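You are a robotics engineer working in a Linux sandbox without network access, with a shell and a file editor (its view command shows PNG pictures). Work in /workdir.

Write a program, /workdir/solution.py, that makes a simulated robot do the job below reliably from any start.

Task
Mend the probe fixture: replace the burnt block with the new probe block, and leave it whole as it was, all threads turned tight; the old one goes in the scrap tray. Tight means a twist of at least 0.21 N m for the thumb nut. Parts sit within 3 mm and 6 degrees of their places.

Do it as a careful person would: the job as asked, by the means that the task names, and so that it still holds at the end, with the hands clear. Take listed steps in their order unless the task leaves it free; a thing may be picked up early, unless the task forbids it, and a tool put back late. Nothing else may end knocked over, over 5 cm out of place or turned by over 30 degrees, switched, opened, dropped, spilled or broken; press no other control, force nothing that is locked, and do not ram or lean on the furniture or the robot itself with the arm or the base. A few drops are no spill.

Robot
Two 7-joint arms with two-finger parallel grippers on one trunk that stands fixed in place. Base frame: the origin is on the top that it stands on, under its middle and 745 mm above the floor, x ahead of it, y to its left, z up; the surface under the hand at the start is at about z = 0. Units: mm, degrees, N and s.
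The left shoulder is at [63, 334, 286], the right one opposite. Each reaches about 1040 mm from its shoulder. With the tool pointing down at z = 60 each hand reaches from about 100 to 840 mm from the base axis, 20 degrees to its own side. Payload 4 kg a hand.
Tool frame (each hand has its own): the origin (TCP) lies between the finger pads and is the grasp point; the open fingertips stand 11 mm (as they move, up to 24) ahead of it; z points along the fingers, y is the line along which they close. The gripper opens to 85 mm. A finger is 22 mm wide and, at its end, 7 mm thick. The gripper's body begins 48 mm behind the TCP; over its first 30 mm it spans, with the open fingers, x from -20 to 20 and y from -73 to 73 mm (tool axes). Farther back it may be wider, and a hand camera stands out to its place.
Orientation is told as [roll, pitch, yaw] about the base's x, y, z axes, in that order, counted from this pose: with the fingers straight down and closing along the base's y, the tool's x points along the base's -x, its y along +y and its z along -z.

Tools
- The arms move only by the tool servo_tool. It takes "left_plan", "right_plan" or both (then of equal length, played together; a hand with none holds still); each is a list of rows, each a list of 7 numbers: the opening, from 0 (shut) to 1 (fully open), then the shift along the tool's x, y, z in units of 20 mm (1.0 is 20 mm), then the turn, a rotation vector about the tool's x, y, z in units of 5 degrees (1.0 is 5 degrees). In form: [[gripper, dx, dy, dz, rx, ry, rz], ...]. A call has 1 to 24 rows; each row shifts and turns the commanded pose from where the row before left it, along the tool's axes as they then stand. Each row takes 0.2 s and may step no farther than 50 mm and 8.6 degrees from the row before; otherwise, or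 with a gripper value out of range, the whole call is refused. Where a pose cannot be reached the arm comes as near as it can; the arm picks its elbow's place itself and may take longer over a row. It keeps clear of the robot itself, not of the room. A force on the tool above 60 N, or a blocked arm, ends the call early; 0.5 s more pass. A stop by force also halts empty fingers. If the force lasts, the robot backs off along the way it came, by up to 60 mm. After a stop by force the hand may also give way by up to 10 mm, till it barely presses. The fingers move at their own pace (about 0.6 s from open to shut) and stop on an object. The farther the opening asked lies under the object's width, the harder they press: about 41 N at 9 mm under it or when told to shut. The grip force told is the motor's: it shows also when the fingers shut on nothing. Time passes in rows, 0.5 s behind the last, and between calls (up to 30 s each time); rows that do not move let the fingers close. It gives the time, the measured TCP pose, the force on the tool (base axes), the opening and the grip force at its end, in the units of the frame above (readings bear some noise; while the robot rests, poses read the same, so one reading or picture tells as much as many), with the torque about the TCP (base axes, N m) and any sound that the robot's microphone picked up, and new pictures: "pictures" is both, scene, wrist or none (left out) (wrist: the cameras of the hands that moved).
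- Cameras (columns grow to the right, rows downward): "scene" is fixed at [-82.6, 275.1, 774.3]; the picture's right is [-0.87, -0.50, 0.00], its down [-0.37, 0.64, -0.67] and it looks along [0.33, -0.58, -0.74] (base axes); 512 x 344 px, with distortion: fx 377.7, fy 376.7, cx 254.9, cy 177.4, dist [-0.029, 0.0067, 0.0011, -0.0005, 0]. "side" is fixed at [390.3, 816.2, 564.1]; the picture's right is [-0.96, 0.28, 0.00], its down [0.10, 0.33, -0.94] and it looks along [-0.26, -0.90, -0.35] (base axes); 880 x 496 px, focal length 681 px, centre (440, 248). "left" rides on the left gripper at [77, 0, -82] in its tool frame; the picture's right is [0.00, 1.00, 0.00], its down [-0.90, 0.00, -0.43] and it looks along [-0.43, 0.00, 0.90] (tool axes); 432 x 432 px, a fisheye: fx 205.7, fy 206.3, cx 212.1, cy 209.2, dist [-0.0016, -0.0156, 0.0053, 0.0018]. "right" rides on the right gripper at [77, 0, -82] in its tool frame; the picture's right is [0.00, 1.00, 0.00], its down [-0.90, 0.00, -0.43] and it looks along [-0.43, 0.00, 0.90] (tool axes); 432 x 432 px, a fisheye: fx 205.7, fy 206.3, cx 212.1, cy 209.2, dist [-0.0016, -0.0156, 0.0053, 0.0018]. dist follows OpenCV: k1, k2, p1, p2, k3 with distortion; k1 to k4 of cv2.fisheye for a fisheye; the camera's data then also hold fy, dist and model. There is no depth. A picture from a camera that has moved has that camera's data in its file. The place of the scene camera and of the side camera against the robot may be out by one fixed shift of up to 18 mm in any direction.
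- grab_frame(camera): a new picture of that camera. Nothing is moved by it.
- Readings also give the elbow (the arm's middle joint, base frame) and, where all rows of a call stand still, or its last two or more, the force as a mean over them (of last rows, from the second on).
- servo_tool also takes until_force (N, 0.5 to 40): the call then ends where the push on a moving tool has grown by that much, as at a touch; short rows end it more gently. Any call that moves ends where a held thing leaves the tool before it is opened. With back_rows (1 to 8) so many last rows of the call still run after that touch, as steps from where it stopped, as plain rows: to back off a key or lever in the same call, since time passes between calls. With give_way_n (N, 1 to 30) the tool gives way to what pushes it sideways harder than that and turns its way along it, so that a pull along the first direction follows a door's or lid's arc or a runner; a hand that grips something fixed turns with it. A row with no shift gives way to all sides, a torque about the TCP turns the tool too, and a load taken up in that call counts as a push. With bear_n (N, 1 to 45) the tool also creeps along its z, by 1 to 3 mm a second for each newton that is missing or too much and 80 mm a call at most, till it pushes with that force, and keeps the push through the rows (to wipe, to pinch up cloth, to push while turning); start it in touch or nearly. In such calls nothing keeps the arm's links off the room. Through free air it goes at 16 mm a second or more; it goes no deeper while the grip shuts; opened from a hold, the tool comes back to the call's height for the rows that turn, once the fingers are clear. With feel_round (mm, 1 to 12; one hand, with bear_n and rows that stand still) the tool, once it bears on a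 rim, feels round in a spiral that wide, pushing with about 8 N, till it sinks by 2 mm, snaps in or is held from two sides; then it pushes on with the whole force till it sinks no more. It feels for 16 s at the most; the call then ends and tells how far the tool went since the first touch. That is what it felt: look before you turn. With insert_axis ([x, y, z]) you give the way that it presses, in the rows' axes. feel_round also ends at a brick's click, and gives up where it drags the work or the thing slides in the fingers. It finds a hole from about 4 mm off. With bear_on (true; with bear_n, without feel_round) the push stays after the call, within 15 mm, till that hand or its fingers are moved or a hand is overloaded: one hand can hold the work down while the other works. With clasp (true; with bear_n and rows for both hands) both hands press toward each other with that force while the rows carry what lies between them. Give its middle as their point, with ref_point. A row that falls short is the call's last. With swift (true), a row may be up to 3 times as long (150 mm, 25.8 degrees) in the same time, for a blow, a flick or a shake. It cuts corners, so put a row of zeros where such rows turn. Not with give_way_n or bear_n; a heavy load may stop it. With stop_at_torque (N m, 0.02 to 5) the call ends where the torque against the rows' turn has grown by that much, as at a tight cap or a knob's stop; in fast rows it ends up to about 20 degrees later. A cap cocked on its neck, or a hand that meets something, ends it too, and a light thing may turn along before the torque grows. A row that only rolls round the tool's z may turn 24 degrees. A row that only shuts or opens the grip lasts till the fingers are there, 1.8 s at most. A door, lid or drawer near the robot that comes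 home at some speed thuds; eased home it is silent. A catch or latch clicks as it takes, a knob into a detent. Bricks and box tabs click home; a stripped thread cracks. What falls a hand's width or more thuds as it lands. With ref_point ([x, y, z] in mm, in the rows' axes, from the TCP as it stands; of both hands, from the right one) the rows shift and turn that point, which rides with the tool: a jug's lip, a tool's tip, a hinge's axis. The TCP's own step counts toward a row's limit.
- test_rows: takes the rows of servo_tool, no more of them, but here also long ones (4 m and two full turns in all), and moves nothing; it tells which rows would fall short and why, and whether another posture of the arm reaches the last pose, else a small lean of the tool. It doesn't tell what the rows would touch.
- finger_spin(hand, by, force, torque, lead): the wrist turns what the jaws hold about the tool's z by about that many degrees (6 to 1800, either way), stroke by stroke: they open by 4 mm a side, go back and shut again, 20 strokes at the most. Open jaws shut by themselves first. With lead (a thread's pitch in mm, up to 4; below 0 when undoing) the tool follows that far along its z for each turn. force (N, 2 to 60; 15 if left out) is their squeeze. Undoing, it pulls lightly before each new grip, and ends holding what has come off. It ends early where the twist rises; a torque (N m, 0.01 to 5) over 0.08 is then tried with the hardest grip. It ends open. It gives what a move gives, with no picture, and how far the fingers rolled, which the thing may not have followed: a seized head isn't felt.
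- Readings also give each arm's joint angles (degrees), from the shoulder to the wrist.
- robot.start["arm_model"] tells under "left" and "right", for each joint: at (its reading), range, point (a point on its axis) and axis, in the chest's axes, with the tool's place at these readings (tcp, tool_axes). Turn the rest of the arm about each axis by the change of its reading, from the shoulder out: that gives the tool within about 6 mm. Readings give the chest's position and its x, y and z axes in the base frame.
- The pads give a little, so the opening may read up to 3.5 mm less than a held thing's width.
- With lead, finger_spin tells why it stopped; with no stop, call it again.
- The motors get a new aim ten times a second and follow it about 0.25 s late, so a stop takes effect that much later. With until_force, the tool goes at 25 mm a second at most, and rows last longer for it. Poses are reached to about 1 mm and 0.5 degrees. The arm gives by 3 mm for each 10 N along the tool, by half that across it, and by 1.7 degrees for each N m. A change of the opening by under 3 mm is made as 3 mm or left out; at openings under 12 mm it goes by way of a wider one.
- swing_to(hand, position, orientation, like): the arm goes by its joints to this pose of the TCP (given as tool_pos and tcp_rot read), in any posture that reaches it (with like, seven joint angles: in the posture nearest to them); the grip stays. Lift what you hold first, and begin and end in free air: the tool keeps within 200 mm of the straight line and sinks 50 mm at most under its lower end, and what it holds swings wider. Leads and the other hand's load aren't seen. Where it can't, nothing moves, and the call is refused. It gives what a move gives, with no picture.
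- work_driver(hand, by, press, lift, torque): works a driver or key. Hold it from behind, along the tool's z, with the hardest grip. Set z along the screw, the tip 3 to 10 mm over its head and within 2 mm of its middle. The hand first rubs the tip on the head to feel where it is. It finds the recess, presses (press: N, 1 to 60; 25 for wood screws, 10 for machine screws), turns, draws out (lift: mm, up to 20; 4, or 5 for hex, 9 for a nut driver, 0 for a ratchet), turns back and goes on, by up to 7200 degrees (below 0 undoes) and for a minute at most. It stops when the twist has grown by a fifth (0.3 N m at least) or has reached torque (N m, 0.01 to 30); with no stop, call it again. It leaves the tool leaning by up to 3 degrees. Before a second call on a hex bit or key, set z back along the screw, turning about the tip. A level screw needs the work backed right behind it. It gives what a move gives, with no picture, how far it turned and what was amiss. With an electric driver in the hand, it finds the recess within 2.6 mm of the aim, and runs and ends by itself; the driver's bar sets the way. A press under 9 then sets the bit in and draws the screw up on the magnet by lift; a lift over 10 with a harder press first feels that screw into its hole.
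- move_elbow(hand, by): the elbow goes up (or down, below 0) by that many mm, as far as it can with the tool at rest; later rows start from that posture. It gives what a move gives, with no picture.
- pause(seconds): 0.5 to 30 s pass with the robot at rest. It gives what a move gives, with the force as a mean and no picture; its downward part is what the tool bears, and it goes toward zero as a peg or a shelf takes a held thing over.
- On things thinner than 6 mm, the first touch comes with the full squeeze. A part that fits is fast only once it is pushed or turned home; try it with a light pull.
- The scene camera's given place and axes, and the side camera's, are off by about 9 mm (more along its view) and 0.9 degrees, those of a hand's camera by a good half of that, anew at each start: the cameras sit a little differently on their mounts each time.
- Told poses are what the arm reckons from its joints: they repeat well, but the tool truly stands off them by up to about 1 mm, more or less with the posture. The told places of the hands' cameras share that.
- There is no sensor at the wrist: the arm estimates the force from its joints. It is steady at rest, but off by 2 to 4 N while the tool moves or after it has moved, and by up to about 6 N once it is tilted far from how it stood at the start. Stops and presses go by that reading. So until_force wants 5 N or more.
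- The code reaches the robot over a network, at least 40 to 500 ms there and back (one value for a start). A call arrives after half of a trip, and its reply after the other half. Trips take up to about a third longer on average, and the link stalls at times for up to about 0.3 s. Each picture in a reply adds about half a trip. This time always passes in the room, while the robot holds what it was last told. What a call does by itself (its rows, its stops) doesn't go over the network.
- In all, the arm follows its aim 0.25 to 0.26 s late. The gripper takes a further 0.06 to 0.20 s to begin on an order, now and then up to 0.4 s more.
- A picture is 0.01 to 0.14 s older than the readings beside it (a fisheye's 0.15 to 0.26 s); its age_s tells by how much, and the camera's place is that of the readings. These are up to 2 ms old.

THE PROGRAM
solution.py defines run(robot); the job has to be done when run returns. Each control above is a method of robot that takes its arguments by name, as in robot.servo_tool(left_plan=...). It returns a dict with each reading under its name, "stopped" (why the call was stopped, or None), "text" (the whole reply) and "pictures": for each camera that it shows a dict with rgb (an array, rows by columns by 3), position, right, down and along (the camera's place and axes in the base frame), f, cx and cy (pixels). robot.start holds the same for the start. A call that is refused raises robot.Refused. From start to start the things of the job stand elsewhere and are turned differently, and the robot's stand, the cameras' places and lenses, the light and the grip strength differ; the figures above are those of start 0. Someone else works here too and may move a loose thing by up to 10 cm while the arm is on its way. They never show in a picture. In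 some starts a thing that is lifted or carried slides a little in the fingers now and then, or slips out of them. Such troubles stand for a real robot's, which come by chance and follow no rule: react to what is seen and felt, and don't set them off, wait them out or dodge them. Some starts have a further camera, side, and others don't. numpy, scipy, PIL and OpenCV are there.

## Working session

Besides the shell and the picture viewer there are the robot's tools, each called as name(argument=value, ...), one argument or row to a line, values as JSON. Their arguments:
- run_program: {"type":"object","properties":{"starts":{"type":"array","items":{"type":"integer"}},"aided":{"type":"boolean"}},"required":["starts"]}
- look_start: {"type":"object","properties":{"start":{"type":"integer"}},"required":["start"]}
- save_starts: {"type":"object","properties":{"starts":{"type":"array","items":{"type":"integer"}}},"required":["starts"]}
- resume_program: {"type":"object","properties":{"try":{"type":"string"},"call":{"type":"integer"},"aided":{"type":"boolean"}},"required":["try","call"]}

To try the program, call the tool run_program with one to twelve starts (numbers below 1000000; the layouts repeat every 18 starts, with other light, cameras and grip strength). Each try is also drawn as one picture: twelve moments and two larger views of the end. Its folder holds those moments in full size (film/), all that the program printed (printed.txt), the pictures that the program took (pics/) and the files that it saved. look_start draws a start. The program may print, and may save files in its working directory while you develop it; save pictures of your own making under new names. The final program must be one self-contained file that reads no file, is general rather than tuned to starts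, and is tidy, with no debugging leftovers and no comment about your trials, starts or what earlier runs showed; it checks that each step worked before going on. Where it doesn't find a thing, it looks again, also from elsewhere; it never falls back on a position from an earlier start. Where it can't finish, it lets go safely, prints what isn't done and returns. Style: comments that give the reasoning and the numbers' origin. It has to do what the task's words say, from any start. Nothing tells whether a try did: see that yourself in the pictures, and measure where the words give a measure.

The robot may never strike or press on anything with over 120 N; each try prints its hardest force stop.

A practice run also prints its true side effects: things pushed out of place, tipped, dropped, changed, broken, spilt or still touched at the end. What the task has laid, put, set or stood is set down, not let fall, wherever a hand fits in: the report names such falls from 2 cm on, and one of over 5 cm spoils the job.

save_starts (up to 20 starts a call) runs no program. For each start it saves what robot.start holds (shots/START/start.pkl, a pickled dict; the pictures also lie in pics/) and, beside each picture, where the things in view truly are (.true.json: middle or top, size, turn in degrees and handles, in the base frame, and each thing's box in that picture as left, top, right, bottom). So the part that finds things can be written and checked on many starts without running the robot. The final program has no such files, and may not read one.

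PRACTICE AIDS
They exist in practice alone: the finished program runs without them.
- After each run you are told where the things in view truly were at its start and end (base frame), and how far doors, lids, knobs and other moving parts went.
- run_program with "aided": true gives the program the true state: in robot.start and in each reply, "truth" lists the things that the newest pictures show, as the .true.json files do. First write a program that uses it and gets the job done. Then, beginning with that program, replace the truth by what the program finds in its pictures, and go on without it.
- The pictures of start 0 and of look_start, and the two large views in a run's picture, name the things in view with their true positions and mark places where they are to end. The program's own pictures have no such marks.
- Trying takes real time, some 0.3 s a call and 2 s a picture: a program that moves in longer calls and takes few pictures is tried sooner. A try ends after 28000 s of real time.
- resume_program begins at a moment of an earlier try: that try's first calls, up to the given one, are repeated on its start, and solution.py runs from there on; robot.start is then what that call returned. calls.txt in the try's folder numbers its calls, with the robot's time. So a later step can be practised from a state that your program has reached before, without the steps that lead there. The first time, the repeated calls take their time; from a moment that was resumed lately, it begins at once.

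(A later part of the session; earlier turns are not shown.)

```bash
cd /workdir; sed -n 1750,2090p solution.py; cmp solution.py runs/043_start1074/solution.py && echo "same as run 043"
```

```text
                    thing.place = None
                    if thing.pose.p[2] > 20:
                        thing.decoys.append(thing.pose.p)
                raise Trouble(f"no hand can get at the {thing.name}")
            return
        arm, view = self.active, self.look(self.active)
        if on_fixture:
            self.remeasure_fixture(view)
        elif not self.remeasure(thing, view):
            print(f"The {thing.name} is not where it was last seen.")
            return
        self.review(view)
        near, tool = thing.pose @ grip.moved(NEAR * UP), thing.pose @ grip
        arm.follow([near.at_height(arm.aim.p[2])])
        if arm.feel_to(tool, TOUCH, via=[near]):
            if thing.place != "astray" or arm.pose.p[2] > tool.p[2] + 5:
                thing.place = thing.place if on_fixture else None
                raise Trouble(f"a finger met something on the way down to the {thing.name}")
            arm.follow([arm.aim.moved(1.5 * UP)])  # that is what it lies on; its height was only judged by eye
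        if on_fixture and thing.shape is NUT:
            self.unscrew(arm, thing)
        else:
            self.clasp(arm, thing)
        if not self.holds(arm, thing):
            thing.place = None
            raise Trouble(f"the fingers closed to {arm.width:.0f} mm on the {thing.name}")
        held = thing.pose.inverse() @ arm.pose
        if thing.shape.disc:  # from here on a nut's axes are the hand's
            held, grip = (flat(0, 0, 0, -pose.yaw) @ pose for pose in (held, grip))
        # The fingers centre the thing and square it up; only its place along them is as seen.
        thing.grip = Pose(held.p * [1, 0, 1], grip.R)
        self.lift(arm, thing)

    def way_out(self, thing):
        """The shortest level step that takes a fallen nut 5 out from under the parts on the fixture."""
        hull = thing.pose(thing.shape.hull)
        over = [(shape, pose) for shape, pose in self.bodies(but=thing) if pose.p[2] > thing.pose.p[2] + 5]
        return next((step for step in level_steps((0, 4, 8, 12)) if headroom(hull + step, over, 5) == np.inf), 0)

    def lift(self, arm, thing):
        """Lifts the gripped thing to a hover, slowly as long as it may be on a stud or caught."""
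        source, start, thing.place, thing.tried = thing.place, arm.aim, "hand", []
        if source == "mat":  # it may reach under the mast's bracket, so a step aside may save a high lift
            thing.stops.append(thing.pose.p)
            load, heights = self.load(arm), self.heights()
            hover = min((self.above(start.moved(step), load, heights) for step in level_steps((0, 12, 24))),
                        key=lambda pose: pose.p[2] + 2 * norm((pose.p - start.p)[:2]) + arm.strain(pose))
            arm.follow([start.moved(ALOFT * UP), hover])
            return
        out = [start.moved(self.way_out(thing) + 2 * UP)] if source == "astray" and thing in self.nuts else []
        hover = self.hover(arm, (out or [start])[0])
        if arm.feel_to(hover.moved(-10 * UP), 15, via=out):
            arm.feel_to(start, TOUCH)
            arm.grip(arm.width + SPARE / 2)
            threaded = thing.shape is NUT and norm(thing.pose.p - self.seat(thing).p) < 12
            thing.place = "stud" if threaded else source if source == "fixture" else None
            raise Trouble(f"the {thing.name} does not come free")
        arm.follow([hover])

    # -- Threads

    def stroke_range(self, arm, nut):
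        """How far the hand can roll on its stud, clockwise and anticlockwise of where it is.

        The span is a multiple of 30 degrees, so that the fingers meet the nut's twelve flats.
        """
        limits = []
        for way in (-1, 1):
            angles = list(itertools.takewhile(
                lambda a: abs(arm.twist(arm.aim) + a) < 140 and self.effort(arm, nut, arm.aim.spun(a)) < np.inf,
                range(way * 10, way * 181, way * 10)))
            confirmed = (a for a in angles[::-1] if arm.obstacle([arm.aim.spun(a / 2), arm.aim.spun(a)]) is None)
            limits.append(next(confirmed, 0))
        span = min((limits[1] - limits[0]) // 30 * 30, 180)
        if span < 60:
            nut.unfit.add(arm)
            raise Trouble("the hand has no room to turn the nut")
        low = np.clip(-arm.twist(arm.aim) - span / 2, limits[0], limits[1] - span)
        return low, low + span

    def stroke(self, arm, angle, rise, squeeze, back=True, **options):
        """Shuts on the nut and turns it, then opens and turns back. Gives why it stopped, if it did."""
        arm.opening = NUT.size[1] - squeeze
        rows = arm.still() + arm.roll(angle, rise)
        if back:
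            arm.opening = NUT.size[1] + SPARE / 2
            rows += arm.still() + arm.roll(-angle)
        return arm.play(rows, **options)

    def unscrew(self, arm, nut):
        """Turns a nut off its thread and ends holding it."""
        low, high = self.stroke_range(arm, nut)
        arm.play(arm.roll(low))
        nut.place, left = "stud", max(NUT_TRAVEL - (nut.pose.p[2] - SEAT[NUT]) / LEAD, 0)
        # Most of a turn too many does no harm, as the free nut spins on the stud's tip.
        count = int(np.ceil((left + 250) / (high - low)))
        for i in range(count):
            rise = LEAD * np.clip(left - i * (high - low), 0, high - low)
            stopped = self.stroke(arm, high - low, rise, 14, back=i < count - 1)
            if stopped:
                raise Trouble(stopped)
            nut.pose = nut.pose.moved(rise * UP)

    def tighten(self, arm):
        """Turns the nut by small steps with the hardest grip. Once it is tight, gives the highest twist read.

        One reading may stray, so two have to be high enough. The hand may slip before that, which
        shows as the nut's corners push the fingers apart. Even with a squeeze of 30 N and no friction
        that takes 0.23 N m, as a flat is 7.8 wide. Within 45 degrees the fingers pass over a whole flat.
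        """
        arm.grip(0)
        widths, twists = [arm.width], []
        for _ in range(15):
            arm.play(arm.roll(-3))
            widths.append(arm.width)
            twists.append(arm.reading("ft_torque")[2])
            slipped = arm.width - min(widths) > 0.55  # the opening reads in steps of up to 0.5
            if slipped or sum(twist >= TIGHT for twist in twists) >= 2:
                return max(twists)
        return None

    def screw_on(self, arm, nut):
        """Turns the nut, which rests on its stud's tip, down and tight."""
        lowest = SEAT[NUT] + NUT_GAP + fingertip(NUT.size[1] - 1)
        centre = hand_down(*nut.pose.p[:2], lowest + NUT_TRAVEL * LEAD, arm.aim.yaw)
        arm.follow([centre])
        low, high = self.stroke_range(arm, nut)
        arm.play(arm.roll(high))
        arm.grip(NUT.size[1] - 7)
        if not self.holds(arm, nut):
            nut.place = None
            raise Trouble("the nut has not stayed on its stud")
        turned, twist = 0, None
        while twist is None:
            if turned > 1.5 * NUT_TRAVEL:
                raise Trouble("the nut turns and turns without coming tight")
            # At first the hand sinks 1 mm more than the thread, to press the nut into its start.
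            sink = np.clip(arm.aim.p[2] - lowest, 0, (high - low) * LEAD + (turned < 300))
            stopped = self.stroke(arm, low - high, -sink, 7, stop_at_torque=SNUG)
            if stopped and "torque" not in stopped:
                raise Trouble(stopped)
            angle = (centre.yaw + high - arm.pose.yaw + 20) % 360 - 20
            turned += angle if stopped else high - low
            nut.pose = self.seat(nut).moved(max(NUT_TRAVEL - turned, 0) * LEAD * UP)
            if stopped or turned > NUT_TRAVEL + 200:
                if stopped:  # a stop may also be the reading's noise; back by whole flats, and try it
                    arm.grip(NUT.size[1] + SPARE / 2)
                    arm.play(arm.roll(angle // 30 * 30))
                twist = self.tighten(arm)
                arm.grip(NUT.size[1] + SPARE / 2)
                if twist is None:
                    turned += 45
                    arm.follow(arm.arc(arm.aim, centre.spun(high).at_height(max(arm.aim.p[2], lowest))))
        if turned < NUT_TRAVEL - 300:  # that leaves it over a millimetre above the plate
            raise Trouble(f"the nut jammed after {turned:.0f} degrees")
        nut.pose, nut.place = self.seat(nut), "fixture"
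        print(f"The thumb nut has come tight; the twist read up to {twist:.2f} N m.")

    # -- Putting down

    def measure_grip(self, arm, thing):
        """Measures how the thing sits in the fingers. Gives the picture, with the thing left out."""
        view = arm.look()
        if not self.holds(arm, thing):
            raise Trouble(f"the {thing.name} has slipped out")
        # A long part may slide between the fingers and tip about the line along which they close.
        # A nut, held by its middle, only sinks; left free to tip, its fit would take the chamfer for the rim.
        spread, starts = [6, 1.5, 3, 0.3, 5, 1.5], itertools.product((0, 8, -8), (0, 5), (0, 9, -9))
        if thing.shape.disc:
            spread, starts = [0, 1, 3, 0, 0, 0], [(0, 0, 0), (0, 5, 0)]
        fits = []
        for shift, drop, tip in starts:
            guess = view.tool.nudged([shift, 0, drop, 0, tip, 0]) @ thing.grip.inverse()
            fits.append(fit_pose([view], thing.shape, guess, spread))
            if fits[-1][1] > 0.75:
                break
        pose, agree = max(fits, key=lambda fit: fit[1])
        if agree > 0.5:
            thing.grip = pose.inverse() @ view.tool
        view.clear &= ~view.cover((view.tool @ thing.grip.inverse())(thing.shape.hull), 4)
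        return view

    def underside(self, arm, thing):
        return (arm.pose @ thing.grip.inverse()).p[2]

    def let_go(self, arm, thing, pose, place):
        arm.grip(max(self.opening(thing, arm.aim), arm.width + SPARE / 3))
        thing.pose, thing.place = pose, place

    def rise(self, arm, least=25):
        """Lifts the hand clear. While a part is lost that is higher than it can lean on the fixture."""
        if any(thing.place is None for thing in self.things):
            least = max(least, 125 - arm.aim.p[2])
        arm.follow([self.hover(arm, arm.aim, least)])

    def lower_onto(self, arm, thing, target):
        """Lowers the held thing till it touches. Gives how far above the target that was."""
        tool = target @ thing.grip
        arm.follow([tool.at_height(max(self.hover(arm, tool, 10).p[2], arm.aim.p[2]))])
        arm.feel_to(tool.moved(-5 * UP), TOUCH)
        return self.underside(arm, thing) - target.p[2]

    def set_aside(self, arm, thing):
        """Sets the held thing on bare mat, where an arm can take it home from."""
        anywhere = [(cost, spot.spun(spin))
                    for cost, spot in self.spots(thing, [arm], 24) for spin in thing.shape.symmetry]
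        for options in (self.stations(arm, thing), anywhere):
            index, keys = self.carry(arm, thing, thing.grip, options)
            if keys:
                break
        else:
            raise Trouble(f"there is no room to set the {thing.name} down")
        arm.follow(keys, CARRYING)
        spot = options[index][1]
        self.review(self.measure_grip(arm, thing))
        # The thinnest thing that it could land on is the plate, with 10.
        if headroom(spot(thing.shape.hull), self.bodies(), 5) < 0 or self.lower_onto(arm, thing, spot) > 7:
            thing.stops.append(spot.p)
            raise Trouble(f"something lies where the {thing.name} was to go")
        self.let_go(arm, thing, spot, None if thing.shape in ON_EDGE else "mat")  # from its edge it rolls or tips
        if spot.tilt > 10:
            arm.feel_to(arm.aim.moved(NEAR * spot.R[:, 2]), 15)
        self.rise(arm)
        if thing.place:
            self.remeasure(thing, self.look(arm))

    def put_home(self, arm, thing):
        index, keys = self.carry(arm, thing, thing.grip, self.targets(thing))
        if keys is None:
            thing.direct = False
            return
        arm.follow(keys, CARRYING)
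        view = self.measure_grip(arm, thing)
        if thing.home == "fixture":
            self.remeasure_fixture(view)
        elif not self.remeasure(self.tray, view):
            print("The scrap tray is not where it was last seen.")
            return
        target = self.targets(thing)[index][1]
        if self.effort(arm, thing, target @ thing.grip) == np.inf:
            thing.direct = False
            raise Trouble(f"the {thing.name} has slid in the fingers and is gripped anew")
        short = self.lower_onto(arm, thing, target)
        for options in ({}, {"feel_round": 4}):  # it may stand on a stud's tip or on the shoulder under it
            if short > 2.5 and thing.home == "fixture":
                arm.press(**options)
                short = self.underside(arm, thing) - target.p[2]
        if short > (2.5 if thing.home == "fixture" else 6):
            thing.direct = False
            raise Trouble(f"the {thing.name} does not go all the way down and is gripped anew")
        self.let_go(arm, thing, target, "stud" if thing.shape is NUT else thing.home)
        if thing.shape is NUT:
            self.screw_on(arm, thing)
        self.rise(arm)
        pose, agree = fit_pose([self.look(arm)], thing.shape, thing.pose, [2, 2, 2, 1, 1, 2])
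        if thing.shape is not NUT and (agree < 0.4 or norm(pose.p - thing.pose.p) > 5):
            thing.place = None
            raise Trouble(f"the {thing.name} is not seen where it was put")

    # -- The whole

    def back_off(self, thing):
        """After a trouble: takes stock of what the hand holds, and lifts it clear."""
        arm = self.active
        if thing.place == "hand" and not self.holds(arm, thing):
            thing.pose, thing.place = arm.pose @ thing.grip.inverse(), None
        if thing.place != "hand":
            arm.grip(max(arm.opening, arm.width + SPARE / 2 * (arm.width > arm.opening + 2)))
        self.rise(arm, least=0)
        # Rows can wind a joint of the arm up to its stop at 175 degrees, and only a swing unwinds it.
        if np.abs(arm.reading("joint angles")[:5]).max() > (172 if self.held else 150):
            self.retire(arm)
            arm.park()

    def bring(self, thing, goal):
        """Gets a thing to the mat or its home, whatever befalls it on the way."""
        troubles = []
        for _ in range(30):
            if thing.place == goal:
                print(f"The {thing.name} is {'in' if goal == 'tray' else 'on'} the {goal}.")
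                return
            try:
                if goal == "tray" and self.tray.place is None:
                    self.search(self.tray)
                elif thing.place is None:
                    self.search(thing)
                elif thing.place != "hand":
                    self.pick(thing, goal)
                elif thing.direct:
                    self.put_home(self.active, thing)
                else:
                    self.set_aside(self.active, thing)
            except Trouble as trouble:
                print(f"Trouble with the {thing.name}: {trouble}.")
                with contextlib.suppress(Trouble):
                    self.back_off(thing)
                troubles.append(str(trouble))
                if troubles.count(str(trouble)) == 5 or self.link.readings["time"] > PATIENCE:
                    break
        raise Trouble(f"the {thing.name} could not be brought to the {goal}")

    def mend(self):
        self.survey()
        for thing in (*self.nuts, self.plate):
            self.bring(thing, "mat")
        for thing in (self.burnt, self.fresh, self.plate, *self.nuts):
            self.bring(thing, thing.home)

    def finish(self):
        """Leaves the hand empty and clear. A part that is still held is set down, if need be right below."""
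        arm, thing = self.active, self.held
        if thing:
            with contextlib.suppress(Trouble):
                self.set_aside(arm, thing)
        with contextlib.suppress(Trouble):
            if self.held:
                arm.feel_to(arm.aim.at_height(0), TOUCH)
                self.let_go(arm, thing, arm.pose @ thing.grip.inverse(), "astray")
            if arm:
                self.rise(arm)
                self.retire(arm)


def run(robot):
    job = Job(robot)
    try:
        job.mend()
    except Exception as trouble:  # whatever went wrong, the hands still have to let go and get clear
        print(f"Giving up: {trouble}.")
    job.finish()
    undone = [thing for thing in job.things if thing.home and thing.place != thing.home]
    for thing in undone:
        print(f"Not done: the {thing.name} has not been {'tightened' if thing.shape is NUT else 'put in its place'}.")
    if not undone:
        print("The fixture is mended.")
same as run 043
```

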